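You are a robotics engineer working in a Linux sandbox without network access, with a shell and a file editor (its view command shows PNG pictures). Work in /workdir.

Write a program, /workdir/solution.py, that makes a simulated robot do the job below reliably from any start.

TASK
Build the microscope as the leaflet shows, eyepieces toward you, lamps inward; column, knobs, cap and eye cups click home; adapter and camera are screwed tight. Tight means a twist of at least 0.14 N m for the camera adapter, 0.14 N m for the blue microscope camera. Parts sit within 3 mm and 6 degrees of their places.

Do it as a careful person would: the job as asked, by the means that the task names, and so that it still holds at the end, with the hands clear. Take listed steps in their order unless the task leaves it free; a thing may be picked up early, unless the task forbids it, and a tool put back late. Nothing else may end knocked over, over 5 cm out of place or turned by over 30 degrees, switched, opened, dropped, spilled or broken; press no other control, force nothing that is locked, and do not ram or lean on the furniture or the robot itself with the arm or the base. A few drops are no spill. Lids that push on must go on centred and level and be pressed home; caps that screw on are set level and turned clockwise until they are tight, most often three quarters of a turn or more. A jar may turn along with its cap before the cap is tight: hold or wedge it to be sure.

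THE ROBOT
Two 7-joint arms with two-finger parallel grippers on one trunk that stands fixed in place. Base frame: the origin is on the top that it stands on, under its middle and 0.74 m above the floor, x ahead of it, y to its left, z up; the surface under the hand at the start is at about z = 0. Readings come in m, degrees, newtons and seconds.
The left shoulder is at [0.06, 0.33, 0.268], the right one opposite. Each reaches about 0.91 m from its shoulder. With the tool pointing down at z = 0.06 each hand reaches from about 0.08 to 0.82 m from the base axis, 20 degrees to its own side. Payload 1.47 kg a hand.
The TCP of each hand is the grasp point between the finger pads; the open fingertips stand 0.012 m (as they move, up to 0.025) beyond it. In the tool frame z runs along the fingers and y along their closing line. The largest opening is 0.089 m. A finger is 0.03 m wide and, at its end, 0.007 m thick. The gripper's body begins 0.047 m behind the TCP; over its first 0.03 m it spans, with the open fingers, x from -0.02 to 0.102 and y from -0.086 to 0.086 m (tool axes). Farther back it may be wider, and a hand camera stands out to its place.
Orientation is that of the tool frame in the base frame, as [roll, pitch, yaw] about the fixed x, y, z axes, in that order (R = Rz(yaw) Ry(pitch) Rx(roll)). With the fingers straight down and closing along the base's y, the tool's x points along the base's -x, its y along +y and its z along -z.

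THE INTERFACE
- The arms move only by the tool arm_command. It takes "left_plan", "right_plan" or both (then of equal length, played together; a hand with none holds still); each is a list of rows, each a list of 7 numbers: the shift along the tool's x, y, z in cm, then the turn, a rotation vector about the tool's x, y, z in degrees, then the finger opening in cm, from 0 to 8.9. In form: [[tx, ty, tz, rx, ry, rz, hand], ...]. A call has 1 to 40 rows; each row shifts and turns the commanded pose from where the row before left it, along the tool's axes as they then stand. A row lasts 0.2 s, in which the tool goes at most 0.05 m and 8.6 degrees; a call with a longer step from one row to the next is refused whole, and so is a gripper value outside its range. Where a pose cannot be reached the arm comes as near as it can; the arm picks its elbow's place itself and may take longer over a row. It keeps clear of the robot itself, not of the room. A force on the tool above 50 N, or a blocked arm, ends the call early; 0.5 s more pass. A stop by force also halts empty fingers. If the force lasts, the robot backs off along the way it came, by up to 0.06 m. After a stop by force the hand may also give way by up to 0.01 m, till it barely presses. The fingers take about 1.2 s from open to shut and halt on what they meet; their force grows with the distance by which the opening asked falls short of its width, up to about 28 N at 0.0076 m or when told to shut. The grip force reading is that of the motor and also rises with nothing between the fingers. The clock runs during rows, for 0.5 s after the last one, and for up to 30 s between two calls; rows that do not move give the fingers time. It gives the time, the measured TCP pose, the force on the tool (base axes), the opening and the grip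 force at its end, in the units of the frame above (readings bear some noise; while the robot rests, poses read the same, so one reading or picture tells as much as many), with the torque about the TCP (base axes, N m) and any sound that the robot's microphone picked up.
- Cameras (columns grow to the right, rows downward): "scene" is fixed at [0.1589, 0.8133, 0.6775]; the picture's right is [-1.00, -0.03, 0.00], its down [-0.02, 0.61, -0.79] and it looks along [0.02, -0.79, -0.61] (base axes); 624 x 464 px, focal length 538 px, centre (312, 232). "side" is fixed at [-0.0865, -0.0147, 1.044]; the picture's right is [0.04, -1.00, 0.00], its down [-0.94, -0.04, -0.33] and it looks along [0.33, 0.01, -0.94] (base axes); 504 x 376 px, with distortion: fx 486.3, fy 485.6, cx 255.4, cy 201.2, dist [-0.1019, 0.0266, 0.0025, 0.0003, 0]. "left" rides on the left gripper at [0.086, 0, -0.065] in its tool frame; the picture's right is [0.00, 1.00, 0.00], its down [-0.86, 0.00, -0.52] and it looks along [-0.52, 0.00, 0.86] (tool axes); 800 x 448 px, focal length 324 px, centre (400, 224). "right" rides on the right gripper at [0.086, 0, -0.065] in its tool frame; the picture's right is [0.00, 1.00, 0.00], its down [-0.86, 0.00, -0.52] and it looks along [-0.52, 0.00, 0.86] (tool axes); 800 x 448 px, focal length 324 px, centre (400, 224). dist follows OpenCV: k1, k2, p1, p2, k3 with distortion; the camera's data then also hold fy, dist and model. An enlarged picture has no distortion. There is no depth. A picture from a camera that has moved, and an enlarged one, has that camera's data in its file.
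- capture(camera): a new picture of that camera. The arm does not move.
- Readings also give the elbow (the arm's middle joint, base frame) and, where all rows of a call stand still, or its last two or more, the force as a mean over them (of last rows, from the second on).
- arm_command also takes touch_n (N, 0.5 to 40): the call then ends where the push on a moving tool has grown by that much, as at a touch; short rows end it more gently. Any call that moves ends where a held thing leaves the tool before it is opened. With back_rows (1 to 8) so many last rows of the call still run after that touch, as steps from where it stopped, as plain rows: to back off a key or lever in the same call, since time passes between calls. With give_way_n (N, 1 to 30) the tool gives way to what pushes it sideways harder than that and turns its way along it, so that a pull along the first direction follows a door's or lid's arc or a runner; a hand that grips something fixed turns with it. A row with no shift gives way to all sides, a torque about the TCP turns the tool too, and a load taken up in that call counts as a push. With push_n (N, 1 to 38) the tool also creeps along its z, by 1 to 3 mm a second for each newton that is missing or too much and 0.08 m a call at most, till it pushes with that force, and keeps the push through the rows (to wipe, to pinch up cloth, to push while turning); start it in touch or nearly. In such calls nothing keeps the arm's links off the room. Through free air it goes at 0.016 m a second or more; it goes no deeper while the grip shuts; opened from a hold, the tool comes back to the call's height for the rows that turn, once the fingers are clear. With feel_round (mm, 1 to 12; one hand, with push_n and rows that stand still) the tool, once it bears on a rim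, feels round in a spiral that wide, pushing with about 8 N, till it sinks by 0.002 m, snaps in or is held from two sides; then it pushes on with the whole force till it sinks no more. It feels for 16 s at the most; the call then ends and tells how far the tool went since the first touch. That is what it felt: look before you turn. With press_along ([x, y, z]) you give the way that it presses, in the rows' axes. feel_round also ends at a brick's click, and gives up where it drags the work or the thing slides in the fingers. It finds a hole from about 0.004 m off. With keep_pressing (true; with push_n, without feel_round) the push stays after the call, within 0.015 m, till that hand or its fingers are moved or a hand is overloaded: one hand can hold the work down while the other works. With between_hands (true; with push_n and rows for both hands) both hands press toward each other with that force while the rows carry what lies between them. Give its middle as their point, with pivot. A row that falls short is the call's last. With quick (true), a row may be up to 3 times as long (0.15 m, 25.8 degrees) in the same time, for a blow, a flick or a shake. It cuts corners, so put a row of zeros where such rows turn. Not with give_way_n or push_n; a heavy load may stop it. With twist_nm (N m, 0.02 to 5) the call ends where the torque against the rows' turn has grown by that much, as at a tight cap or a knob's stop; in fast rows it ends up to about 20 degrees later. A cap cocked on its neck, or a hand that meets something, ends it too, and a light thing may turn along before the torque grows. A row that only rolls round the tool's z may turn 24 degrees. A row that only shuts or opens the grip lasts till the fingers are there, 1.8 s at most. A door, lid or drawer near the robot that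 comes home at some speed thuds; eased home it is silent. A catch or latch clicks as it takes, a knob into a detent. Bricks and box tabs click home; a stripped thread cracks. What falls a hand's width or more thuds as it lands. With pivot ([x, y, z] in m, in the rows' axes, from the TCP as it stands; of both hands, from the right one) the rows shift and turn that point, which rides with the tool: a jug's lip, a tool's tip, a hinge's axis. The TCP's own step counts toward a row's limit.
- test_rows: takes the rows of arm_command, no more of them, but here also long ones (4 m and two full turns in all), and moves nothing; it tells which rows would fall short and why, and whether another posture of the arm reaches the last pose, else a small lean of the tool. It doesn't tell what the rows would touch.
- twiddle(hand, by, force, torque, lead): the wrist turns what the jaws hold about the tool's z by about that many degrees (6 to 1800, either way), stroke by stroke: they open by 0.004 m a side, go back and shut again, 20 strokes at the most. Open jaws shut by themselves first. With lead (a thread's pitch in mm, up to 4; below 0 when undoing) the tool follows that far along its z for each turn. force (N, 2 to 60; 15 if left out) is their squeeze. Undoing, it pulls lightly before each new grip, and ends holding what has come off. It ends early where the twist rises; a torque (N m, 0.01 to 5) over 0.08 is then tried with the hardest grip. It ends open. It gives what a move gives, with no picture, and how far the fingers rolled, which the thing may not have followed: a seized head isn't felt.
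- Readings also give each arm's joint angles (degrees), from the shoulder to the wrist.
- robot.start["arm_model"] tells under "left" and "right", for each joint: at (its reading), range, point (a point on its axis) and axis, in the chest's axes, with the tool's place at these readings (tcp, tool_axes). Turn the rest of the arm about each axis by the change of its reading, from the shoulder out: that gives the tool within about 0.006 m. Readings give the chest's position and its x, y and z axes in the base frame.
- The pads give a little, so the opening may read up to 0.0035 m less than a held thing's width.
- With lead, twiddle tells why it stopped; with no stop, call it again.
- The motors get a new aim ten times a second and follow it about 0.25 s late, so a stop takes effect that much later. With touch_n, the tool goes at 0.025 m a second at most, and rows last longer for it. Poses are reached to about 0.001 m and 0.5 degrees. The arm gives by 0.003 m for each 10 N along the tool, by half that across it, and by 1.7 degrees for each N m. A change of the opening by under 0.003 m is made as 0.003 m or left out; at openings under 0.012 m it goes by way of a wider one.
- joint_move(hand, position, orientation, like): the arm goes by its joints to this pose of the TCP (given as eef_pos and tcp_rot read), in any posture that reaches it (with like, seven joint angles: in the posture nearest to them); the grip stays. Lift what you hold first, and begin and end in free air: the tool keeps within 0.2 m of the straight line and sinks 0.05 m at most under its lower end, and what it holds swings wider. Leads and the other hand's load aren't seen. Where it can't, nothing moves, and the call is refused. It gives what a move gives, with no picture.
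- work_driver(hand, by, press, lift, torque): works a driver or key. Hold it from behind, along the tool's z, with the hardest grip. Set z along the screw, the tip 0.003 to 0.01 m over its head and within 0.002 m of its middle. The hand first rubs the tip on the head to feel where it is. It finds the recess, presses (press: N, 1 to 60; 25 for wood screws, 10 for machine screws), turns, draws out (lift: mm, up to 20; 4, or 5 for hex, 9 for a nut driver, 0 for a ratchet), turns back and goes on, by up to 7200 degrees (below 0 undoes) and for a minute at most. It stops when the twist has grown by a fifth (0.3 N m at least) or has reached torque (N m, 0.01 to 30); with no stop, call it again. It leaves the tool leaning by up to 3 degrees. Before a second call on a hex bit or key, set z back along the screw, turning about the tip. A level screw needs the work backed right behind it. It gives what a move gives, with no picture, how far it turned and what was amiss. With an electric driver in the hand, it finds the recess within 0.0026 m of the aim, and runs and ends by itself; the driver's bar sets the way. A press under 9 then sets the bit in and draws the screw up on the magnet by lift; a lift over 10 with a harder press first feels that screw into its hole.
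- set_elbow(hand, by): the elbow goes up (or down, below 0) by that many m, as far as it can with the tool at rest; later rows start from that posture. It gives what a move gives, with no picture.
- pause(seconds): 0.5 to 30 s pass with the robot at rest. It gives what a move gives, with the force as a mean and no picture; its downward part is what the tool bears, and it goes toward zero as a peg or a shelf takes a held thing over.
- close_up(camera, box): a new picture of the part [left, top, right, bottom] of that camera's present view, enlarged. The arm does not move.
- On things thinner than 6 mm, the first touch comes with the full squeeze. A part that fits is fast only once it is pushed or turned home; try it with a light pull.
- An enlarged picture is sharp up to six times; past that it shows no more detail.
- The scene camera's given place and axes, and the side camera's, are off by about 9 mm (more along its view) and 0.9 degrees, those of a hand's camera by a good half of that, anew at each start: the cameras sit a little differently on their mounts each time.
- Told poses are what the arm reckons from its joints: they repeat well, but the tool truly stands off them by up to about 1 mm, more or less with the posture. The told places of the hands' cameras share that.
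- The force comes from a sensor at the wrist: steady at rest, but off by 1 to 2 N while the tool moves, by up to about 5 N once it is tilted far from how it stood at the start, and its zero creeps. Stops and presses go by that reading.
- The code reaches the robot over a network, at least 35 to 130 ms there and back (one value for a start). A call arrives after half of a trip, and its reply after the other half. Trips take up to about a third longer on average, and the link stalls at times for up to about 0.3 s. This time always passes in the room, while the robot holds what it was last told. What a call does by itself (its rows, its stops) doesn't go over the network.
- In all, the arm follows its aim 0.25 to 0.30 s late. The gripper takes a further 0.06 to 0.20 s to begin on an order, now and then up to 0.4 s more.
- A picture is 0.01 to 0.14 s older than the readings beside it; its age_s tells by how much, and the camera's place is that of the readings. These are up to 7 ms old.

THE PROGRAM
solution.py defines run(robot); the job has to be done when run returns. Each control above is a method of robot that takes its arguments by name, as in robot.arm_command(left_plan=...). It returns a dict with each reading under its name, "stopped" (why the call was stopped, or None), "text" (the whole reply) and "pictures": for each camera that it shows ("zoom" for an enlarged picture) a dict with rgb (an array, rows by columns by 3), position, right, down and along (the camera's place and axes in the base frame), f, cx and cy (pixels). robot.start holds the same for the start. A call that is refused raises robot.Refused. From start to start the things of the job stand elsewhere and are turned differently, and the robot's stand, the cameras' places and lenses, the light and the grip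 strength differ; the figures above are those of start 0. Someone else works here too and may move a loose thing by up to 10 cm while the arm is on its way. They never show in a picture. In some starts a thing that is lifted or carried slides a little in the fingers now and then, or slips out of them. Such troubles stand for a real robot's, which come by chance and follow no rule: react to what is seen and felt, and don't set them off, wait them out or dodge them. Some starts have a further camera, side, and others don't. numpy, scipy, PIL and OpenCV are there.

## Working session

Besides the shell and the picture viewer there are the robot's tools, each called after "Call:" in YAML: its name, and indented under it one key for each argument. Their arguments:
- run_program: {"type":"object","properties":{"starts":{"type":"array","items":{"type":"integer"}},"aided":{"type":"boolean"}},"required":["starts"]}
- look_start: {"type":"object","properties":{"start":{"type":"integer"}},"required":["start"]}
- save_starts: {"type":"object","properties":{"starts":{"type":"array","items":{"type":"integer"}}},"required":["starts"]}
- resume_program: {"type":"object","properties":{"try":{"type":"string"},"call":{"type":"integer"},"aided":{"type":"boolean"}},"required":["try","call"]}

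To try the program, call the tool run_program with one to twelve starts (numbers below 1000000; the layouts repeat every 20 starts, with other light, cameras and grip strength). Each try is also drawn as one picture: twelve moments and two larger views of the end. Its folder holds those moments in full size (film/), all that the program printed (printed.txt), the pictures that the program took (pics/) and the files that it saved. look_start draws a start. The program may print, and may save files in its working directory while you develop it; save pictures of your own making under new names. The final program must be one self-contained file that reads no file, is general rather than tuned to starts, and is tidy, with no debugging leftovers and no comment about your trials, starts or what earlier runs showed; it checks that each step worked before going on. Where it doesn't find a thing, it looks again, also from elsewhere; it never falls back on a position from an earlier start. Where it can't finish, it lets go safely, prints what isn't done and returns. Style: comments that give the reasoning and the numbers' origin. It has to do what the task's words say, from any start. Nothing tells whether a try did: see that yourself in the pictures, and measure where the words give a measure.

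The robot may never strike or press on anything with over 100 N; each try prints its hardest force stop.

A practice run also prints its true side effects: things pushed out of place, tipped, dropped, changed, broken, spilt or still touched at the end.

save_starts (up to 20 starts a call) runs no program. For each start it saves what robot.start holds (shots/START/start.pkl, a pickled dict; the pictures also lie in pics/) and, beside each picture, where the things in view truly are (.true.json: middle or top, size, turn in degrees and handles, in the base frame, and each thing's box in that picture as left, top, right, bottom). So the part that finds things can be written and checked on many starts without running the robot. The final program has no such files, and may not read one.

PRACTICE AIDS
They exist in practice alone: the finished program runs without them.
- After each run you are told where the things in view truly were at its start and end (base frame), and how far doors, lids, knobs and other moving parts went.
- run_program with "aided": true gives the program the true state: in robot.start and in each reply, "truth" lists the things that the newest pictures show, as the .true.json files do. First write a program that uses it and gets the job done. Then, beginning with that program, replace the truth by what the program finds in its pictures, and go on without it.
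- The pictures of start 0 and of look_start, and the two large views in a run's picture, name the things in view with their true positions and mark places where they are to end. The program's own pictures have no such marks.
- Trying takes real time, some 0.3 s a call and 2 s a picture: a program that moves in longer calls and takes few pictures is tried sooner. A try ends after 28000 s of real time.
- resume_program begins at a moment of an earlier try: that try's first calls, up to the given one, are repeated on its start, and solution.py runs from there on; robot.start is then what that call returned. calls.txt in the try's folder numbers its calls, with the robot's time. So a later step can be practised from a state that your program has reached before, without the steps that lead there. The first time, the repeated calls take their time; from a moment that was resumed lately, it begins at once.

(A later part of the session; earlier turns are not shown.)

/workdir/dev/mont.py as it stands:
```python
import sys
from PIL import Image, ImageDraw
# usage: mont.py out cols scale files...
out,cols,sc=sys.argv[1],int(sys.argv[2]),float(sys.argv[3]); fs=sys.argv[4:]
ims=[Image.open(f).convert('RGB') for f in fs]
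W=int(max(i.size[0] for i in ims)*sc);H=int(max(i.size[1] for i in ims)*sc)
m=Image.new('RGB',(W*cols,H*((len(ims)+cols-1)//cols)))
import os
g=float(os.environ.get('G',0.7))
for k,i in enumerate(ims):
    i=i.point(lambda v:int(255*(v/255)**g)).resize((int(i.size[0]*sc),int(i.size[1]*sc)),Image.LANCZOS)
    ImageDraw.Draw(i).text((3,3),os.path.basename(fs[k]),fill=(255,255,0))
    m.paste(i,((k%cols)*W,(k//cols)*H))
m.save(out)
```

```bash
cd /workdir; cut -c1-210 runs/012_start0/printed.txt | head -150
```

```text
===== spacer after call 0
height spacer -> left cost 8.69 clear 7.3 7.0 lean 26 yaw -91 -90 [ 43.  -8.   0. 160. -26.  48. -27.] [ 49.  15.   0. 122. -19.  65. -30.]
3 swung 40 80 None 0.5 t 164.6 p d[-0.48  0.28  0.04 -0.3  -0.08 -0.14] F [0.2 0.1 0.4] M [-0.05, 0.02, 0.02] w 47.6 0.0 q [ 46. -30.  -0. 150. -18.  79. -39.]
9 spacer at t 172.2 p d[ 0.22 -0.17  0.24  0.    0.09  0.04] F [0.2 0.2 0.3] M [-0.05, 0.03, 0.02] w 47.6 0.0 q [ 43.  -8.   0. 160. -26.  49. -28.]
11 spacer shut t 173.8 p d[ 0.12 -0.32 -0.05 -0.   -0.27  0.07] F [0.3 0.  0.5] M [0.0, 0.06, 0.03] w 33.9 27.9 q [ 43.  -8.   0. 160. -26.  48. -27.]
12 spacer lifted t 175.3 p d[ 0.22 -0.22 -0.35 -0.1   0.18  0.09] F [ 0.6  0.1 -0.8] M [0.01, 0.09, 0.04] w 33.9 28.0 q [ 43.  -9.   0. 160. -25.  50. -28.]
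15 swung 80 0 0 0.4 t 180.2 p d[ 0.21 -0.42  0.05  0.    0.   -0.1 ] F [ 0.1  0.3 -0.1] M [-0.08, 0.03, 0.01] w 33.9 28.0 q [ 47.   3.   4. 106. -16.  91. -37.]
21 spacer mouth t 185.3 p d[  0.03  -0.82 153.63   0.    -0.     0.4 ] F [ 0.3 -0.2 -0.3] M [0.01, 0.04, 0.04] w 33.9 27.9 q [ 46.   4.   4. 109. -16.  88. -36.]
22 spacer entered t 187.6 p d[  0.33   0.18 148.33  -0.1    0.    -0.1 ] F [ 0.  -0.3 -0.1] M [-0.02, 0.01, 0.01] w 33.9 28.0 q [ 46.   4.   4. 110. -17.  87. -36.]
      # 23 arm_command ['stopped in row 37 (left hand): the force on the tool changed by as much as was asked; the commanded pose now l']
23 spacer slid t 195.6 p d[ 0.53  0.08 14.33 -0.1  -0.18 -0.09] F [-0.4 -0.9  1.2] M [-0.03, 0.02, 0.01] w 33.9 28.3 q [ 45.  13.   4. 121. -19.  67. -30.]
      # 24 arm_command ['stopped in row 5 (left hand): the force on the tool changed by as much as was asked; the commanded pose now li']
24 spacer down t 197.1 p d[ 0.53  0.08 14.33 -0.1  -0.18 -0.09] F [-0.3  0.1  0.7] M [-0.04, 0.01, 0.0] w 33.9 27.8 q [ 45.  13.   4. 121. -19.  67. -30.]
25 spacer open t 198.4 p d[ 0.53  0.08 14.33 -0.1  -0.18 -0.09] F [ 0.2 -0.2  0.4] M [0.01, 0.03, 0.02] w 44.1 0.0 q [ 45.  13.   4. 121. -19.  67. -30.]
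===== arm after call 27
focus arm -> left cost 5.24 clear 20.0 5.0 lean 0 yaw 180 180 [  40.  -10.  -40.  161.  -14.   27. -167.] [  41.  -12.    0.  146.    0.   46. -139.]
30 swung 0 0 0 0.4 t 206.6 p d[ 0.83 -0.55 -0.09  0.2  -0.2  -0.1 ] F [0.3 0.2 0.2] M [-0.03, 0.04, 0.01] w 67.9 0.1 q [  41.  -27.  -40.  157.  -24.   46. -159.]
36 arm at t 213.9 p d[-0.47 -0.4  -0.26  0.2   0.2  -0.  ] F [0.3 0.1 0.1] M [-0.03, 0.04, 0.01] w 67.9 0.2 q [  47.  -11.  -48.  161.  -18.   28. -164.]
38 arm shut t 216.0 p d[-0.52 -0.25 -0.19  0.2   0.2  -0.  ] F [-1.  -0.3  1.2] M [0.09, 0.05, 0.05] w 53.9 27.9 q [  47.  -11.  -48.  161.  -18.   28. -164.]
39 arm lifted t 217.5 p d[ 0.58  0.05  0.51  0.2   0.2  -0.  ] F [ 0.4  0.1 -2.8] M [-0.01, 0.05, 0.01] w 53.9 28.0 q [  46.  -13.  -47.  161.  -20.   30. -163.]
42 swung 40 0 0 0.3 t 222.9 p d[ 0.28  0.85 -0.39  0.2   0.2  -0.  ] F [ 0.2  0.  -2.8] M [0.0, 0.04, 0.01] w 53.9 28.1 q [  41.  -21.   -0.  131.   -0.   70. -139.]
47 arm mouth t 227.4 p d[  0.02   0.18 112.03  -0.3   -0.3   -0.  ] F [ 0.   0.1 -3. ] M [-0.03, 0.0, 0.02] w 53.9 28.1 q [  41.  -21.   -0.  135.   -0.   66. -139.]
48 arm entered t 229.9 p d[  0.32   0.18 105.63   0.2    0.1   -0.  ] F [ 0.7  0.8 -3.1] M [-0.01, 0.01, 0.02] w 53.9 27.8 q [  41.  -20.   -0.  135.   -0.   65. -139.]
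49 arm slid t 236.0 p d[ 0.42  0.38  5.53  0.1   0.2  -0.1 ] F [ 0.4  0.2 -3. ] M [-0.03, 0.04, 0.01] w 53.9 27.7 q [  41.  -12.   -0.  145.   -0.   47. -139.]
50 arm down t 238.8 p d[ 0.42  0.18 -0.07  0.2  -0.    0.  ] F [-0.8  0.6  2.7] M [0.04, -0.01, 0.01] w 53.9 28.4 q [  41.  -12.   -0.  146.   -0.   46. -139.]
51 arm open t 240.9 p d[ 0.22  0.48 -0.07  0.2   0.1  -0.1 ] F [0.3 0.5 0.3] M [-0.08, 0.04, 0.0] w 64.0 0.0 q [  41.  -12.   -0.  146.   -0.   46. -139.]
===== knobA after call 53
focus knob -> left cost 13.73 clear 3.6 1.5 lean 0 yaw 90 90 [ 72.  10.   0. 141.   0.  29. 162.] [ 35. -16.   0. 151.   0.  45. 125.]
56 swung 80 0 None 0.3 t 252.8 p d[ 0.32  0.09 -0.22  0.    0.   -0.1 ] F [0.2 0.2 0. ] M [-0.02, 0.02, 0.01] w 47.9 0.0 q [ 61.  -0.  11. 139.   0.  41. 162.]
61 knobA at t 258.6 p d[-0.18 -0.23  0.09 -0.    0.    0.4 ] F [0.1 0.3 0.1] M [-0.05, 0.02, 0.01] w 47.9 0.1 q [ 61.  10.  11. 141.  -4.  29. 165.]
63 knobA shut t 260.2 p d[-0.25 -0.15  0.09 -0.    0.    0.4 ] F [0.1 0.5 0.2] M [-0.08, 0.02, 0.02] w 33.3 27.9 q [ 61.  10.  11. 141.  -4.  29. 165.]
64 knobA lifted t 262.1 p d[ 0.55  0.25 -0.61  0.1  -0.   -0.1 ] F [ 0.2  0.1 -0.3] M [-0.01, 0.02, 0.0] w 33.3 28.1 q [ 60.   8.  11. 141.  -3.  32. 164.]
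67 swung 40 80 0 0.4 t 266.7 p d[-0.05  0.65 -0.31 -0.1   0.2  -0.2 ] F [ 0.3  0.1 -0.3] M [-0.01, 0.04, 0.0] w 33.3 28.2 q [ 27. -27.   2. 146.   1.  62. 118.]
74 knobA mouth t 273.3 p d[ 0.52 12.6   0.86 -0.1   0.3  -0.1 ] F [ 0.3  0.3 -0.4] M [-0.04, 0.05, 0.0] w 33.3 27.5 q [ 28. -17.   5. 152.   2.  46. 121.]
      # 75 arm_command ['stopped in row 6 (left hand): the force on the tool changed by as much as was asked; the commanded pose now li']
75 knobA entered t 275.2 p d[ 0.52  9.8   0.16  0.    0.3  -0.1 ] F [ 0.1  0.1 -0.3] M [-0.01, 0.01, 0.01] w 33.3 27.6 q [ 28. -17.   6. 151.   2.  46. 121.]
      # 76 arm_command ['the left tool went since the first touch: [-0.0003, -0.009, 0.0005]', 'heard: snap, pop', 'stopped in row 3 (left hand): it sank and bears again, or is held from two sides; the commande
76 knobA felt t 277.8 p d[-0.08 -0.1   1.76  0.6   0.1   0.  ] F [ 0.4  0.4 -1.2] M [-0.06, -0.06, 0.03] w 33.3 27.9 q [ 28. -16.   7. 150.   2.  46. 123.]
      # 77 arm_command ['heard: snap']
77 knobA down t 279.5 p d[0.02 0.2  1.66 0.6  0.3  0.5 ] F [ 0.4  7.6 -0.5] M [-0.09, -0.05, 0.16] w 33.3 27.7 q [ 28. -16.   7. 150.   2.  46. 124.]
78 knobA pushed 12 t 281.7 p d[ 0.02 -0.    1.56  0.8   0.3   0.6 ] F [-0.2 11.1  2.7] M [-0.01, 0.01, 0.19] w 33.3 27.6 q [ 28. -16.   7. 150.   2.  46. 124.]
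      # 79 arm_command ['heard: pop']
79 knobA pushed 18 t 284.0 p d[ 0.12 -4.5   2.16  1.5   0.31  0.6 ] F [ 0.8 16.5  4.9] M [0.4, -0.05, 0.06] w 33.3 28.2 q [ 28. -15.   8. 149.   1.  47. 125.]
80 knobA pushed 24 t 286.2 p d[ 0.42 -7.2   2.56  1.5   0.31  0.4 ] F [ 1.2 22.2  7.6] M [0.4, -0.01, -0.11] w 33.3 27.7 q [ 28. -14.   8. 148.   1.  47. 126.]
81 knobA eased t 287.9 p d[ 0.52 -5.4   1.56  0.6   0.1   0.  ] F [ 1.1  1.2 -0.7] M [0.01, -0.06, -0.01] w 33.3 27.8 q [ 28. -15.   8. 149.   2.  46. 124.]
82 knobA open t 288.9 p d[-0.68 -5.4   1.56  0.6   0.1   0.  ] F [ 0.4  0.1 -0.4] M [-0.01, 0.05, -0.01] w 43.0 0.1 q [ 28. -15.   8. 150.   2.  46. 124.]
===== knobB after call 84
focus knob -> left cost 12.87 clear 3.6 1.5 lean 0 yaw -90 -90 [ 64.  16.   0. 132.   0.  32. -26.] [ 45.  -5.   0. 140.   0.  45. -45.]
87 swung 120 0 None 0.3 t 298.1 p d[ 0.42 -0.4  -0.24  0.   -0.    0.1 ] F [0.5 0.2 0. ] M [-0.03, 0.08, 0.02] w 47.9 0.1 q [ 62.   7.   2. 130.  -0.  43. -25.]
93 knobB at t 305.1 p d[ 0.31 -0.11 -0.31  0.2   0.1   0.3 ] F [0.5 0.5 0. ] M [-0.09, 0.07, 0.0] w 47.9 0.1 q [ 62.  16.   3. 132.  -2.  32. -24.]
95 knobB shut t 306.7 p d[-0.09 -0.31  0.58  0.2   0.    0.3 ] F [ 0.1  0.3 -0.1] M [-0.04, 0.01, 0.0] w 33.3 28.0 q [ 62.  16.   3. 132.  -2.  32. -24.]
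96 knobB lifted t 308.6 p d[ 0.11 -0.21 -0.52  0.1  -0.   -0.2 ] F [ 0.3  0.3 -0.5] M [-0.05, 0.05, 0.01] w 33.3 28.0 q [ 61.  14.   3. 132.  -1.  34. -25.]
98 swung 40 0 None 0.2 t 311.7 p d[-0.09  0.59 -0.22  0.1  -0.   -0.2 ] F [ 0.3  0.4 -0.4] M [-0.06, 0.04, 0.0] w 33.3 27.7 q [ 51.   0.  -2. 134.  -0.  46. -42.]
104 knobB mouth t 316.6 p d[  0.01 -12.91   0.41  -0.    -0.     0.2 ] F [ 0.4 -3.1  0.7] M [-0.06, 0.02, 0.0] w 33.3 28.1 q [ 50.  -3.  -3. 138.  -0.  45. -43.]
      # 105 arm_command ['stopped in row 5 (left hand): the force on the tool changed by as much as was asked; the commanded pose now li']
105 knobB entered t 318.4 p d[ -0.39 -12.61   0.61  -0.4   -0.2    0.  ] F [ 0.4 -1.9 -0.2] M [-0.08, 0.02, 0.0] w 33.3 28.1 q [ 50.  -4.  -3. 138.  -0.  45. -44.]
      # 106 arm_command ['the left tool went since the first touch: [-0.002, 0.0087, 0.0017]', 'stopped in row 3 (left hand): it sank and bears again, or is held from two sides; the commanded pose is now th']
106 knobB felt t 323.3 p d[-2.29 -3.81  2.21 -0.81 -0.59 -1.1 ] F [ 1.3 -2.3 -0.7] M [-0.07, 0.0, -0.06] w 33.3 28.2 q [ 49.  -5.  -4. 140.  -0.  44. -45.]
      # 107 arm_command ['stopped in row 6 (left hand): the force on the tool changed by as much as was asked; the commanded pose now li']
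107 knobB down t 325.2 p d[-2.59 -3.51  2.61 -1.01 -0.69 -1.69] F [ 1.5 -2.3 -0.9] M [-0.13, 0.01, -0.05] w 33.3 27.7 q [ 49.  -6.  -4. 141.  -0.  44. -46.]
108 knobB pushed 12 t 327.5 p d[-2.39 -2.31  3.41 -1.51 -0.68 -1.69] F [  1.7 -11.   -2.9] M [-0.32, -0.02, -0.1] w 33.3 27.5 q [ 49.  -6.  -4. 141.   0.  44. -46.]
109 knobB pushed 18 t 329.8 p d[ 0.11  6.09  3.61 -1.71 -1.08 -1.48] F [  7.  -13.8  -4.4] M [-0.37, -0.1, -0.05] w 33.3 27.5 q [ 48.  -7.  -4. 142.   0.  43. -47.]
      # 110 arm_command ['heard: snap']
110 knobB pushed 24 t 332.0 p d[ 1.41 24.09  3.81 -1.91 -0.99 -0.68] F [  7.  -15.3  -5.4] M [-0.46, -0.08, 0.38] w 33.6 27.7 q [ 47.  -9.  -5. 144.  -0.  43. -48.]
111 knobB eased t 333.7 p d[ 1.81 22.39  2.71 -1.   -1.   -0.39] F [ 6.6 -2.1 -1. ] M [-0.09, -0.22, 0.35] w 33.6 27.5 q [ 47.  -9.  -5. 144.  -1.  44. -47.]
112 knobB open t 335.6 p d[ 2.31 22.29  2.61 -1.1  -1.   -0.09] F [ 0.4 -0.1 -0.1] M [0.02, 0.05, 0.02] w 43.0 0.1 q [ 47.  -8.  -5. 144.  -1.  44. -47.]
===== cap after call 115
column cap -> left cost 4.25 clear 20.0 4.0 lean 0 yaw 97 90 [ 20.  -4.   0. 162.  -0.  22. 117.] [ 37. -14.   0. 133.   0.  61. 127.]
119 swung 80 0 0 0.3 t 346.6 p d[ 0.11 -0.49 -0.66 -0.12  0.19 -0.  ] F [0.3 0.5 0.1] M [-0.08, 0.04, 0.0] w 43.0 0.1 q [ 20. -19.   1. 160.   1.  40. 117.]
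125 cap at t 353.7 p d[ 0.51 -0.79 -0.66 -0.09 -0.11 -0.1 ] F [ 0.3  0.2 -0.1] M [-0.01, 0.03, 0.0] w 43.0 0.1 q [ 19.  -4.   2. 162.   0.  22. 117.]
127 cap shut t 355.3 p d[ 0.51 -0.79 -0.76 -0.04  0.3  -0.1 ] F [ 0.3  0.3 -0.3] M [-0.04, 0.05, 0.0] w 28.0 27.9 q [ 19.  -4.   2. 162.   1.  23. 117.]
128 cap lifted t 356.8 p d[ 0.11  0.21  0.14 -0.06 -0.31 -0.1 ] F [0.4 0.1 0.1] M [0.0, 0.05, 0.01] w 28.0 27.6 q [ 19.  -6.   2. 162.   0.  24. 117.]
131 swung 40 0 0 0.2 t 361.0 p d[ 0.21 -0.49 -0.16  0.1  -0.   -0.1 ] F [ 0.   0.2 -0.4] M [-0.03, -0.01, 0.0] w 28.0 28.2 q [ 35. -15.   2. 128.   0.  67. 127.]
137 cap mouth t 366.0 p d[ 0.68  0.51  9.95 -0.4  -0.    0.4 ] F [ 0.4  0.3 -0.4] M [-0.05, 0.05, 0.01] w 28.0 27.2 q [ 35. -14.   2. 132.   1.  62. 127.]
      # 138 arm_command ['stopped in row 7 (left hand): the force on the tool changed by as much as was asked; the commanded pose now li']
138 cap entered t 368.0 p d[ 0.98 -0.99  8.75  0.2  -0.3  -0.1 ] F [0.1 0.3 1.2] M [-0.03, 0.04, 0.02] w 28.0 27.5 q [ 35. -14.   2. 132.   0.  62. 127.]
      # 139 arm_command ['the left tool went since the first touch: [-0.0026, -0.0006, -0.0002]']
139 cap felt t 385.2 p d[-1.42 -1.29  8.05  0.2  -0.3  -0.3 ] F [1.1 0.2 6.8] M [0.08, -0.03, -0.01] w 28.0 27.9 q [ 33. -14.   4. 132.   1.  62. 127.]
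      # 140 arm_command ['stopped in row 8 (left hand): the force on the tool changed by as much as was asked; the commanded pose now li']
140 cap down t 387.4 p d[-0.12 -2.09  7.95  0.3  -0.6  -0.3 ] F [0.1 0.8 1.6] M [-0.01, 0.04, 0.01] w 28.0 28.1 q [ 33. -14.   4. 132.   1.  62. 127.]
141 cap pushed 12 t 389.6 p d[ 1.18 -3.29  6.85  0.3  -1.   -0.4 ] F [-0.2  0.4 11.3] M [0.16, 0.1, 0.02] w 28.0 28.2 q [ 33. -14.   5. 132.   0.  62. 127.]
      # 142 arm_command ['heard: snap']
142 cap pushed 18 t 391.9 p d[ 2.58 -3.89  2.05  0.2  -1.   -0.4 ] F [ 0.9 -0.2 15.1] M [0.26, 0.11, 0.0] w 28.0 28.3 q [ 33. -14.   5. 132.   0.  60. 127.]
143 cap pushed 24 t 394.1 p d[  0.18  -2.29 -33.35   0.3   -0.6   -0.4 ] F [1.1 0.3 0.6] M [-0.08, 0.01, 0.02] w 28.0 27.4 q [ 33. -12.   5. 136.   0.  55. 127.]
144 cap eased t 395.8 p d[  0.18  -2.39 -34.55   0.2   -0.6   -0.4 ] F [0.8 0.1 0.1] M [-0.04, 0.05, 0.03] w 28.0 28.0 q [ 33. -11.   5. 136.   0.  55. 127.]
      # 145 arm_command ['heard: thud']
145 cap open t 397.1 p d[  0.18  -2.39 -34.55   0.2   -0.6   -0.4 ] F [0.3 0.2 0.1] M [-0.04, 0.04, 0.03] w 38.5 0.1 q [ 33. -11.   5. 136.   0.  55. 127.]
===== lamp1 after call 147
spot lamp -> right cost 1.03 clear 13.7 12.4 lean 0 yaw 90 90 [  5. -27.  40. 166.  28.  40. -70.] [ 68.  19.   0. 115.  -0.  46. -22.]
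149 swung 40 0 None 0.3 t 404.2 p d[ 0.1  -0.01 -0.25 -0.13 -0.15  0.3 ] F [0.2 0.3 0. ] M [-0.05, 0.02, 0.01] w 38.5 0.0 q [-50. -20.  -1. 117.   0.  83.   0.]
151 swung 0 0 None 0.3 t 408.8 p d[ 0.   -0.3  -0.55 -0.1   0.   -0.1 ] F [ 0.   0.3 -0.1] M [-0.05, 0.01, 0.0] w 33.6 0.0 q [  2. -42.  38. 159.  28.  59. -74.]
157 lamp1 at t 416.0 p d[ 0.02  0.82  0.25 -0.1   0.   -0.1 ] F [-0.1  0.3 -0.1] M [-0.04, -0.01, 0.01] w 33.6 0.1 q [  1. -29.  44. 165.  31.  41. -73.]
159 lamp1 shut t 417.6 p d[ 0.23  0.99  0.56 -0.1   0.   -0.1 ] F [-0.1  0.2  0.1] M [-0.03, -0.03, 0.0] w 19.6 27.6 q [  1. -29.  45. 165.  31.  41. -73.]
160 lamp1 lifted t 419.8 p d[ 0.23 -0.71  0.06 -0.    0.    0.3 ] F [ 0.   0.3 -0.7] M [-0.04, 0.0, 0.0] w 19.6 28.4 q [  1. -35.  42. 164.  31.  48. -74.]
162 swung 40 80 None 0.4 t 423.8 p d[ 0.73  0.69 -0.14  0.1  -0.   -0.1 ] F [ 0.  -0.1 -0.6] M [0.01, 0.0, 0.0] w 19.6 27.7 q [ 66.  10.   2. 106.  -0.  64. -22.]
      # 168 arm_command ['heard: pop']
170 lamp1 mouth t 431.6 p d[-0.54  0.84 20.03 -0.3   0.   -0.  ] F [ 0.   0.2 -0.6] M [-0.03, -0.01, 0.0] w 19.6 27.7 q [ 65.  17.   3. 114.  -1.  49. -21.]
      # 171 arm_command ['stopped in row 7 (right hand): the force on the tool changed by as much as was asked; the commanded pose now l']
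171 lamp1 entered t 433.7 p d[ 0.46  0.84 18.13  0.3   0.   -0.  ] F [0.  0.2 0.2] M [-0.03, 0.0, 0.0] w 19.6 27.6 q [ 65.  17.   3. 115.  -1.  48. -21.]
      # 172 arm_command ['the right tool went since the first touch: [-0.0011, -0.004, -0.0178]', 'stopped in row 3 (right hand): it sank and bears again, or is held from two sides; the commanded pose is now t'
172 lamp1 felt t 443.2 p d[-0.54 -2.76  0.43 -0.9   0.1   0.2 ] F [-0.1  0.   0.5] M [-0.09, 0.01, 0.01] w 19.6 27.5 q [ 64.  19.   4. 115.  -2.  47. -21.]
173 lamp1 down t 445.1 p d[-0.14 -1.76  0.33 -0.8  -0.    0.2 ] F [-0.6 -1.2  5.2] M [-0.14, 0.0, 0.0] w 19.6 28.1 q [ 64.  19.   4. 115.  -2.  47. -21.]
174 lamp1 open t 447.0 p d[-0.14 -1.86  0.43 -0.8  -0.    0.2 ] F [ 0.   0.3 -0.3] M [-0.05, 0.01, 0.0] w 29.0 0.1 q [ 64.  19.   4. 115.  -2.  47. -21.]
===== lamp2 after call 177
spot lamp -> left cost 1.26 clear 13.7 12.4 lean 0 yaw 90 -90 [ 69.  32.   0.  98.   0.  50. 159.] [ 57.  -8.   0. 150.   0.  39. -33.]
179 swung 80 0 None 0.3 t 454.9 p d[1.36 1.47 0.64 0.   0.   0.1 ] F [-0.2  0.3 -0.3] M [-0.04, -0.03, 0.0] w 29.0 0.1 q [ -4. -19.  -0. 108.  -0.  91.  -4.]
182 swung 0 0 0 0.3 t 461.9 p d[ 0.   -0.31 -0.   -0.2  -0.1  -0.1 ] F [0.8 0.1 0.2] M [-0.03, 0.1, 0.0] w 34.3 0.0 q [ 69.  27.   0.  94.  -0.  59. 159.]
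188 lamp2 at t 468.9 p d[-0.49 -0.31 -0.1   0.1   0.3  -0.2 ] F [ 0.3  0.4 -0.1] M [-0.07, 0.04, 0.02] w 34.3 0.0 q [ 69.  33.   0.  97.   0.  50. 159.]
190 lamp2 shut t 470.5 p d[-0.39 -0.22  0.01  0.1   0.3  -0.2 ] F [0.1 0.3 0. ] M [-0.07, 0.02, 0.01] w 19.6 27.7 q [ 69.  33.   0.  97.   0.  50. 159.]
191 lamp2 lifted t 472.7 p d[ 0.11 -0.12  0.11  0.1  -0.2   0.4 ] F [ 0.6  0.1 -0.3] M [-0.02, 0.08, -0.01] w 19.6 27.8 q [ 69.  30.   0.  96.  -0.  53. 160.]
193 swung 40 40 None 0.4 t 479.2 p d[ 0.31  0.38 -0.59  0.    0.    0.1 ] F [-0.1 -0.3 -0.3] M [0.03, -0.03, 0.01] w 19.6 27.8 q [ 57. -18.   0. 143.   0.  55. -33.]
200 lamp2 mouth t 485.6 p d[ 0.48 -0.02 19.61  0.   -0.1   0.1 ] F [ 0.3  0.4 -0.1] M [-0.07, 0.03, 0.01] w 19.6 28.4 q [ 56. -11.   1. 149.   0.  43. -33.]
201 lamp2 entered t 487.8 p d[-0.72 -1.32 14.91 -0.2  -0.1   0.1 ] F [ 0.3 -0.8 -0.5] M [-0.12, 0.01, 0.01] w 19.6 28.1 q [ 56. -11.   1. 149.   0.  42. -33.]
202 lamp2 slid t 489.5 p d[-0.22 -1.52  6.11 -0.1   0.4   0.1 ] F [ 0.1 -2.6  0.7] M [-0.15, 0.03, 0.02] w 19.6 27.5 q [ 56.  -9.   1. 149.   1.  40. -33.]
203 lamp2 down t 492.6 p d[ 0.18 -1.52 -0.19 -0.1   0.4   0.1 ] F [-0.8 -0.9  6.7] M [-0.06, 0.07, 0.01] w 19.6 28.1 q [ 56.  -8.   1. 149.   1.  39. -33.]
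204 lamp2 open t 494.4 p d[ 0.18 -1.62 -0.19  0.1   0.4   0.1 ] F [ 0.5 -0.1 -0.1] M [0.0, 0.06, 0.0] w 29.0 0.1 q [ 56.  -8.   1. 149.   1.  39. -33.]
===== obj after call 207
objective lens -> right cost 8.03 clear 20.0 1.5 lean 0 yaw 30 30 [ 40.   7.   0. 138.  -0.  34.  11.] [ 65.   5.   0. 125.  -0.  50.  35.]
209 swung 80 0 None 0.2 t 502.8 p d[-0.03  0.09 -0.15  0.05  0.22  0.1 ] F [ 0.2 -0.1 -0.2] M [0.01, 0.02, 0.0] w 29.0 0.1 q [-49. -20.  -1. 116.  -0.  83.   0.]
211 swung 0 0 None 0.3 t 507.3 p d[ 0.36  1.07  0.35 -0.26 -0.15 -0.2 ] F [-0.2  0.2 -0.1] M [-0.01, -0.03, 0.01] w 71.7 0.0 q [ 40.  -2.   0. 135.  -0.  47.  11.]
216 obj at t 513.3 p d[-0.34 -0.01 -0.08 -0.14  0.04  0.1 ] F [-0.3  0.  -0.1] M [0.0, -0.04, 0.02] w 71.7 0.0 q [ 40.   7.   1. 138.  -0.  35.  10.]
218 obj shut t 515.2 p d[-0.25  0.04 -0.01 -0.14  0.04  0.1 ] F [-0.2 -0.1  0.2] M [0.02, -0.02, 0.01] w 58.1 26.7 q [ 40.   7.   1. 138.  -0.  35.  10.]
219 obj lifted t 516.7 p d[ 0.85 -0.16  0.19 -0.14  0.04  0.1 ] F [-0.4  0.2 -1.3] M [-0.02, -0.05, 0.01] w 58.1 27.6 q [ 40.   6.   1. 138.  -0.  36.  10.]
222 swung 80 0 0 0.3 t 520.9 p d[ 0.35  1.04  0.59 -0.09 -0.05  0.2 ] F [-0.2  0.  -1.2] M [0.01, -0.03, 0.03] w 58.1 26.8 q [ 49.  -0.  15. 118.  -0.  62.  34.]
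227 obj mouth t 524.7 p d[-0.05  0.14 43.96  0.16  0.32 -0.3 ] F [-0.3  0.2 -1.1] M [-0.02, -0.04, 0.01] w 58.1 27.4 q [ 49.   1.  15. 121.   0.  58.  35.]
      # 228 arm_command ['stopped in row 6 (right hand): the force on the tool changed by as much as was asked; the commanded pose now l']
228 obj entered t 526.5 p d[ 0.15  0.84 43.16  0.2  -0.35  0.1 ] F [-0.2  0.1  0.8] M [-0.02, -0.08, 0.01] w 58.1 27.6 q [ 49.   1.  15. 122.  -1.  57.  35.]
      # 229 arm_command ['the right tool went since the first touch: [0.0013, 0.0014, -0.0013]']
229 obj felt t 544.0 p d[ 1.05  1.84 41.56  0.19 -0.12 -0.4 ] F [-2.8  1.3  6.9] M [-0.01, -0.05, 0.0] w 58.1 27.2 q [ 48.   2.  16. 121.  -0.  57.  35.]
      # 230 arm_command ['stopped in row 7 (right hand): the force on the tool changed by as much as was asked; the commanded pose now l']
230 obj slid t 546.0 p d[ 2.55  0.34 27.26 -0.01 -0.58  0.4 ] F [-0.4  0.1 -1. ] M [-0.02, -0.05, 0.01] w 57.7 26.1 q [ 48.   2.  16. 123.  -2.  55.  35.]
      # 231 arm_command ['stopped in row 8 (right hand): the force on the tool changed by as much as was asked; the commanded pose now l']
231 obj down t 548.2 p d[ 2.95  0.14 26.26  0.05 -0.09  0.4 ] F [0.1 0.4 0.8] M [-0.06, 0.0, 0.01] w 57.7 25.5 q [ 48.   3.  16. 123.  -1.  55.  34.]
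232 obj open t 549.5 p d[ 2.95  0.14 26.26  0.05 -0.09  0.4 ] F [-0.3  0.4  0.2] M [-0.04, -0.03, 0.0] w 67.5 0.2 q [ 48.   3.  16. 123.  -1.  55.  34.]
===== head after call 234
microscope head -> right cost 0.11 clear 15.0 17.4 lean 0 yaw 0 0 [ 24.   0.   0. 147.  -0.  32.  24.] [ 63.   4.   0. 121.  -0.  55.  63.]
236 swung 0 0 None 0.2 t 553.9 p d[ 0.25  0.39  0.57 -0.    0.1   0.1 ] F [-0.6  0.   0.3] M [-0.01, -0.09, 0.0] w 67.5 0.1 q [ 26.  -9.  -3. 143.  -1.  46.  24.]
242 head at t 561.2 p d[ 0.08  0.9  -0.43 -0.1   0.2   0.  ] F [-0.3  0.4  0.1] M [-0.05, -0.06, 0.01] w 67.5 0.0 q [ 26.   1.  -3. 147.   0.  33.  24.]
244 head shut t 563.2 p d[-0.62  0.49 -0.44 -0.1  -0.2  -0.  ] F [-1.4  0.1  1.3] M [0.06, 0.05, 0.03] w 56.0 27.1 q [ 26.   0.  -3. 147.  -0.  32.  24.]
245 head lifted t 565.5 p d[ 0.08 -0.51  0.06  0.4   0.1  -0.  ] F [-0.2  0.4 -5.1] M [-0.05, -0.13, 0.01] w 56.0 27.2 q [ 26.  -4.  -3. 146.   0.  38.  23.]
248 swung 40 0 0 0.4 t 569.9 p d[ 0.78  0.79  4.56 -0.1   0.2   0.1 ] F [-0.4 -4.5  2.7] M [-0.15, 0.0, 0.11] w 56.0 27.9 q [ 51.   1.  11. 115.   0.  64.  62.]
Traceback (most recent call last):
  File "solution.py", line 748, in run
    D.step(9); D.step(10); D.step(11); D.step(12,over=6)
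                                       ~~~~~~^^^^^^^^^^^
  File "solution.py", line 743, in step
```

View /workdir/runs/012_start0/film.png

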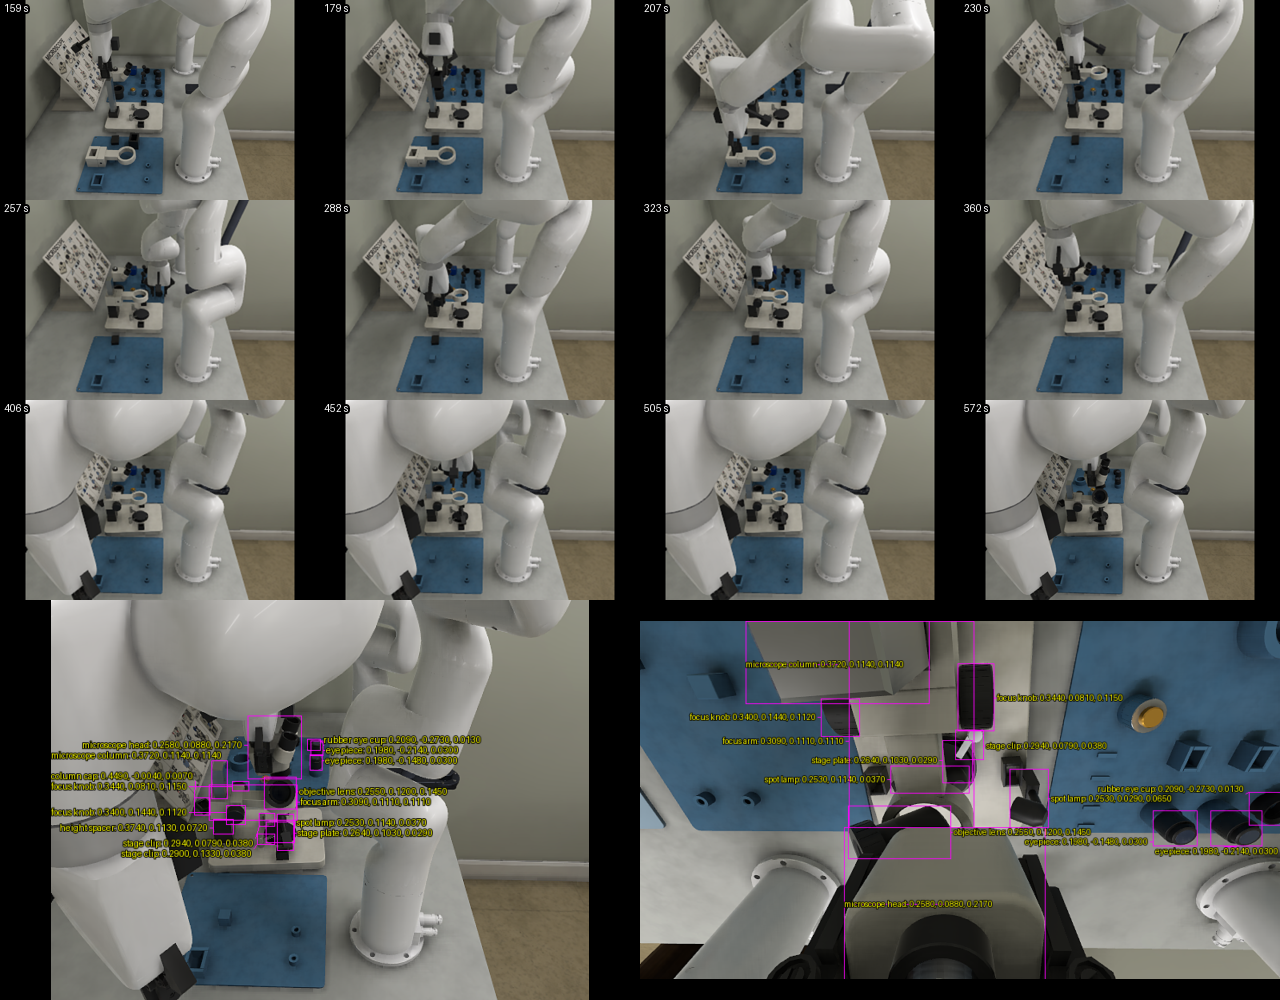

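```bash
cd /workdir/runs/012_start0; G=0.6 python3 ../../dev/mont.py ../../pics/a.png 3 0.66 spacer_{a,b,c,d,e}.png arm_{a,b,c,d,e}.png; G=0.6 python3 ../../dev/mont.py ../../pics/b.png 3 0.66 knobA_{a,b,c,d,e}.png knobB_{a,b,c,d,e}.png cap_{b,d}.png; sed -n 150,175p printed.txt | cut -c1-200; grep -n "pop\|snap" printed.txt | cut -c1-150
```

```text
  File "solution.py", line 743, in step
    h,n,t,Q,S,way,depth=s.fetch(i,hands); insert(h,n,S,depth,way,**kw); s.leave(h,n,t,Q,S,way); return h
                                          ~~~~~~^^^^^^^^^^^^^^^^^^^^^^
  File "solution.py", line 606, in insert
    h.reach(o(depth+2)); h.rest(); log(h,n+' mouth',S)
    ~~~~~~~^^^^^^^^^^^^
  File "solution.py", line 549, in reach
    raise Failure(f"the {self.name} hand fell {norm(miss[:3]):.0f} mm short ({reply['stopped']})")
<run_path>.Failure: the right hand fell 12 mm short (None)
37:      # 76 arm_command ['the left tool went since the first touch: [-0.0003, -0.009, 0.0005]', 'heard: snap, pop', 'stopped in row 3 (left hand): i
39:      # 77 arm_command ['heard: snap']
42:      # 79 arm_command ['heard: pop']
63:      # 110 arm_command ['heard: snap']
82:      # 142 arm_command ['heard: snap']
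96:      # 168 arm_command ['heard: pop']
```

View /workdir/pics/a.png

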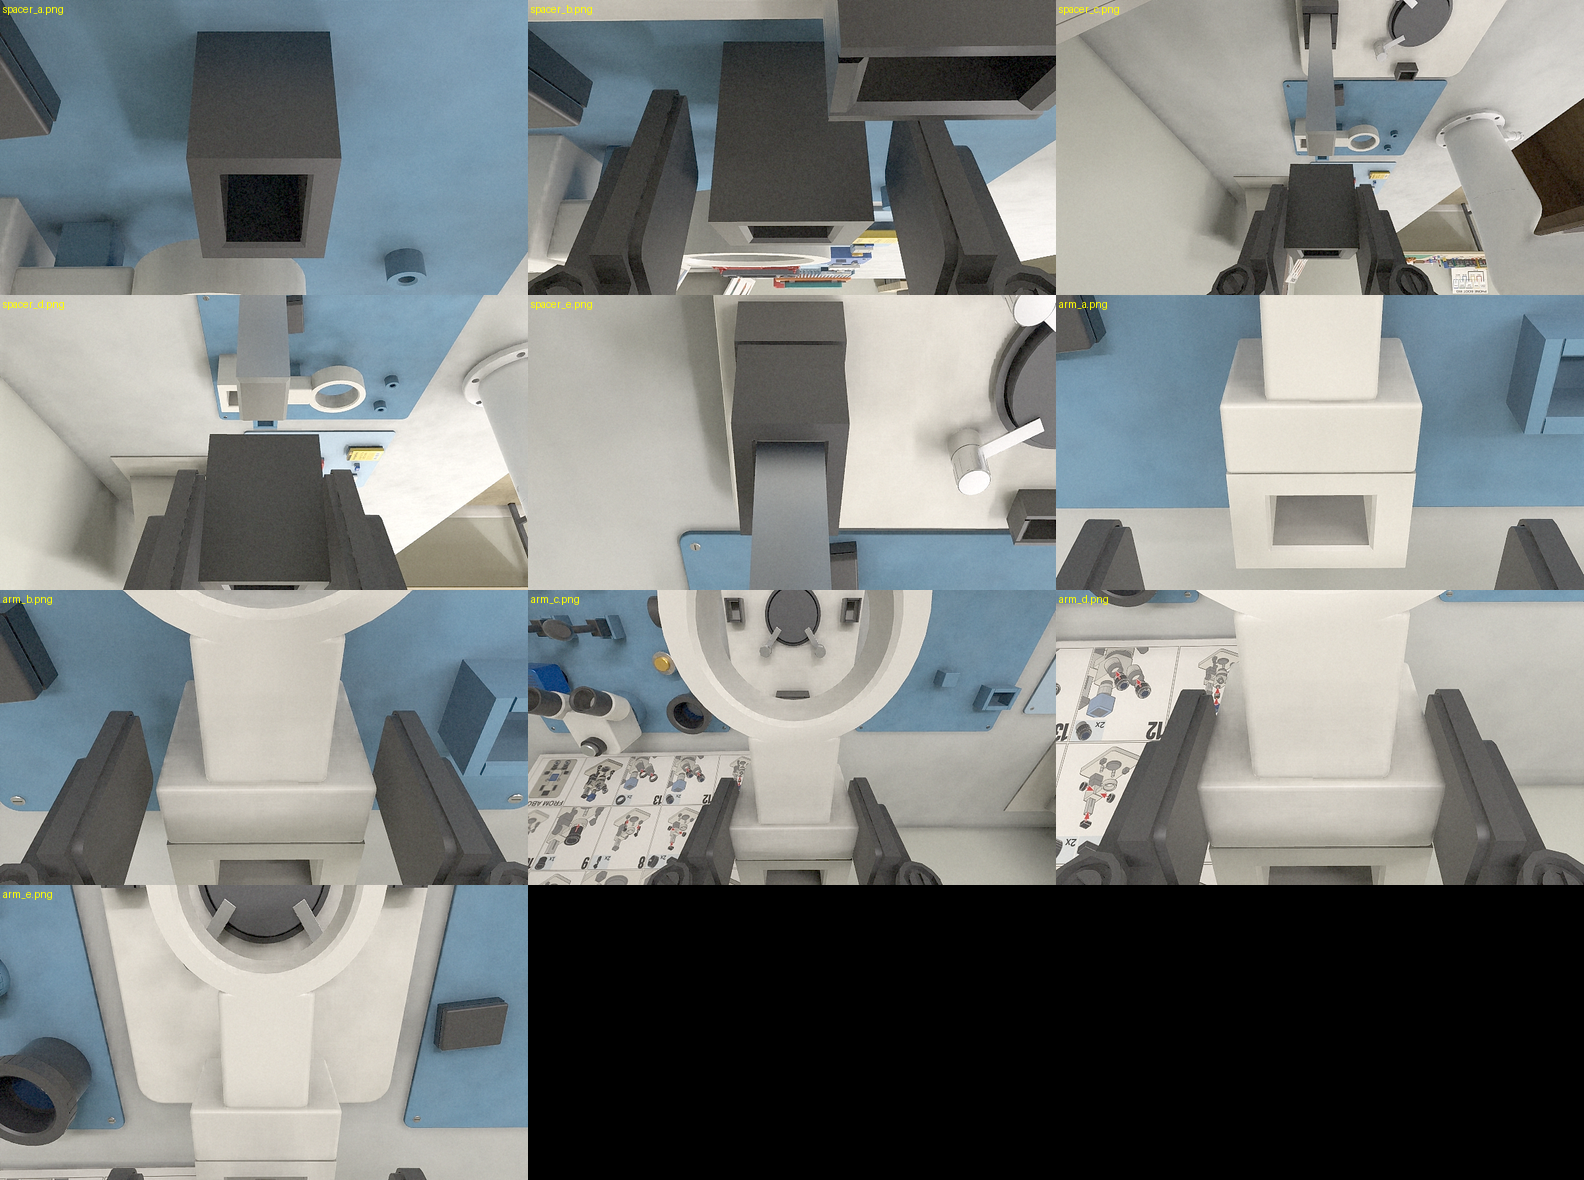

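View /workdir/pics/b.png

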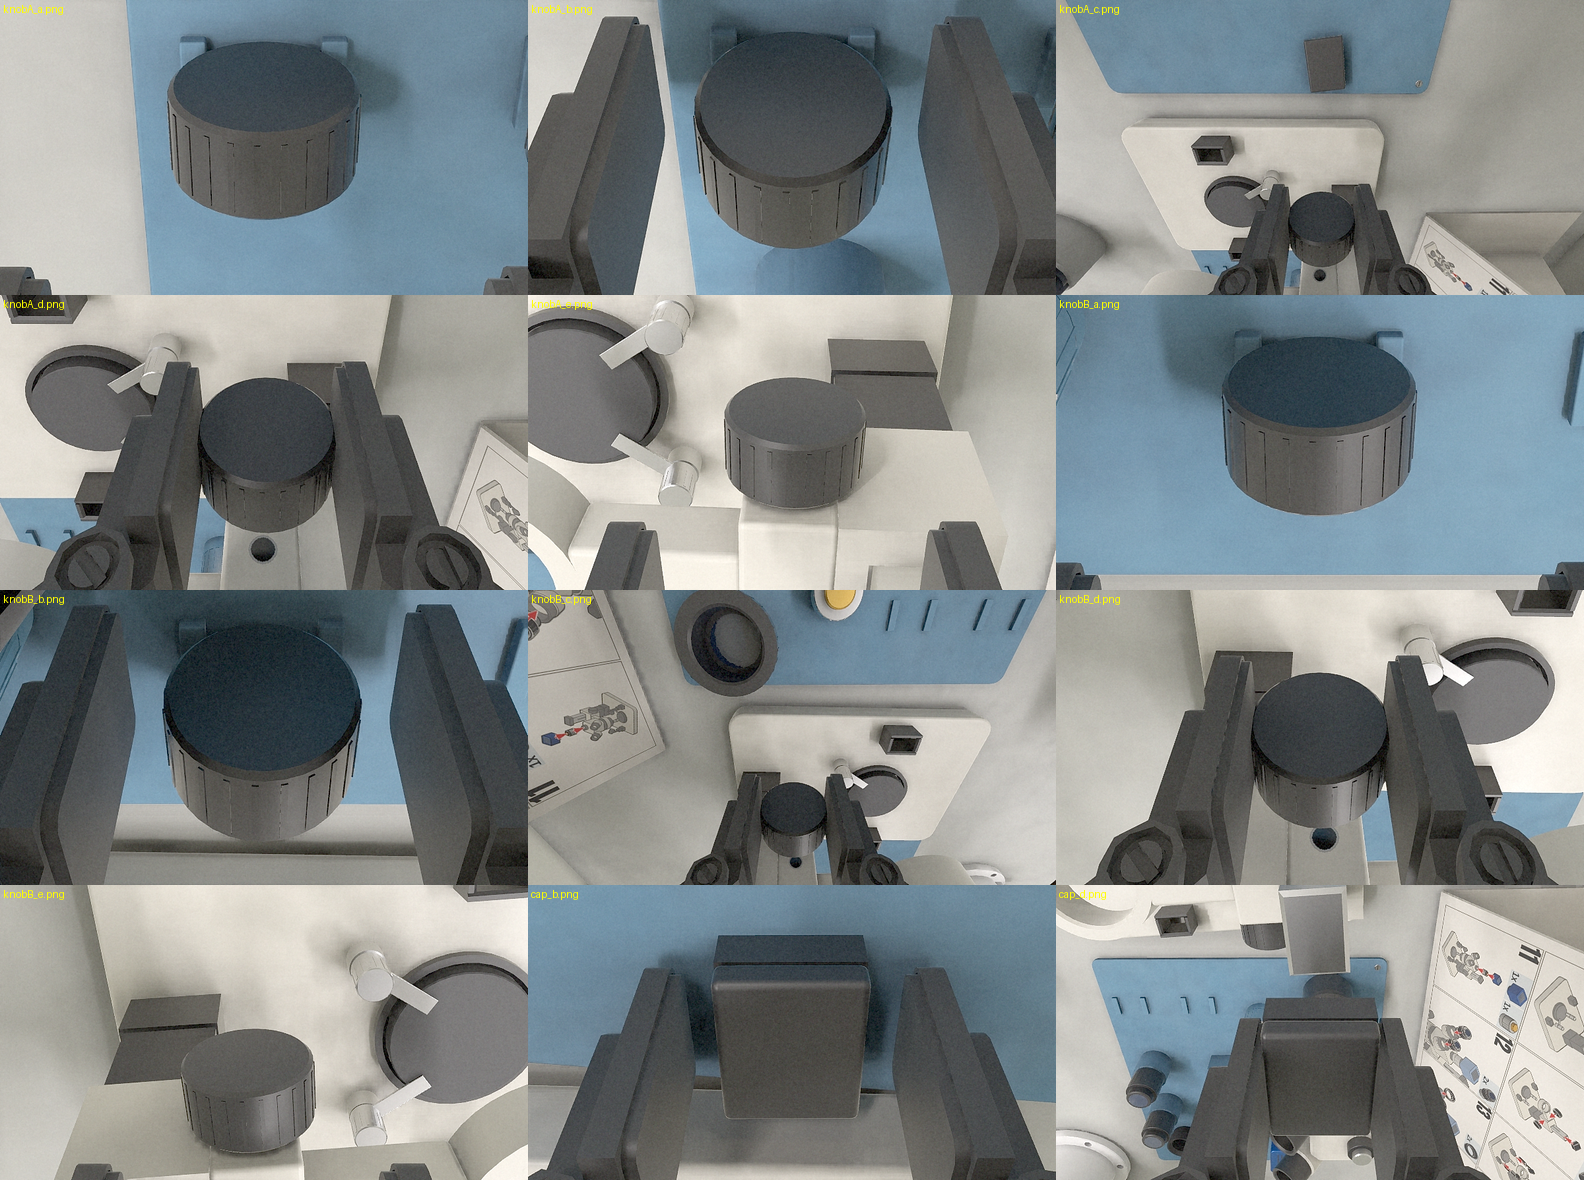

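```bash
cd /workdir/runs/012_start0; ls film pics | head -40; python3 - <<'E'
from PIL import Image
import glob
fs=sorted(glob.glob('film/*.png'))
ims=[Image.open(fs[i]) for i in (0,3,5,7)]
print(ims[0].size)
m=Image.new('RGB',(1600,1000))
for k,i in enumerate(ims):
    W,H=i.size
    c=i.crop((int(W*.15),0,int(W*.55),int(H*.62))).resize((400,500*1),Image.LANCZOS).resize((400,465))
    m.paste(c.resize((800,930)) if False else c,(k*400,0))
i=Image.open('../../start0/pics/000_scene.png').crop((110,0,270,130)).resize((640,520),Image.LANCZOS); m.paste(i,(0,470))
m.save('../../pics/a.png')
E
```

```text
film:
00_159s.png
01_179s.png
02_207s.png
03_230s.png
04_257s.png
05_288s.png
06_323s.png
07_360s.png
08_406s.png
09_452s.png
10_505s.png
11_572s.png

pics:
129_zoom.json
129_zoom.png
135_zoom.json
135_zoom.png
140_zoom.json
140_zoom.png
148_left.json
148_left.png
149_zoom.json
149_zoom.png
159_zoom.json
159_zoom.png
165_zoom.json
165_zoom.png
170_zoom.json
170_zoom.png
178_left.json
178_left.png
179_zoom.json
179_zoom.png
189_zoom.json
189_zoom.png
194_zoom.json
194_zoom.png
199_zoom.json
(640, 400)
```

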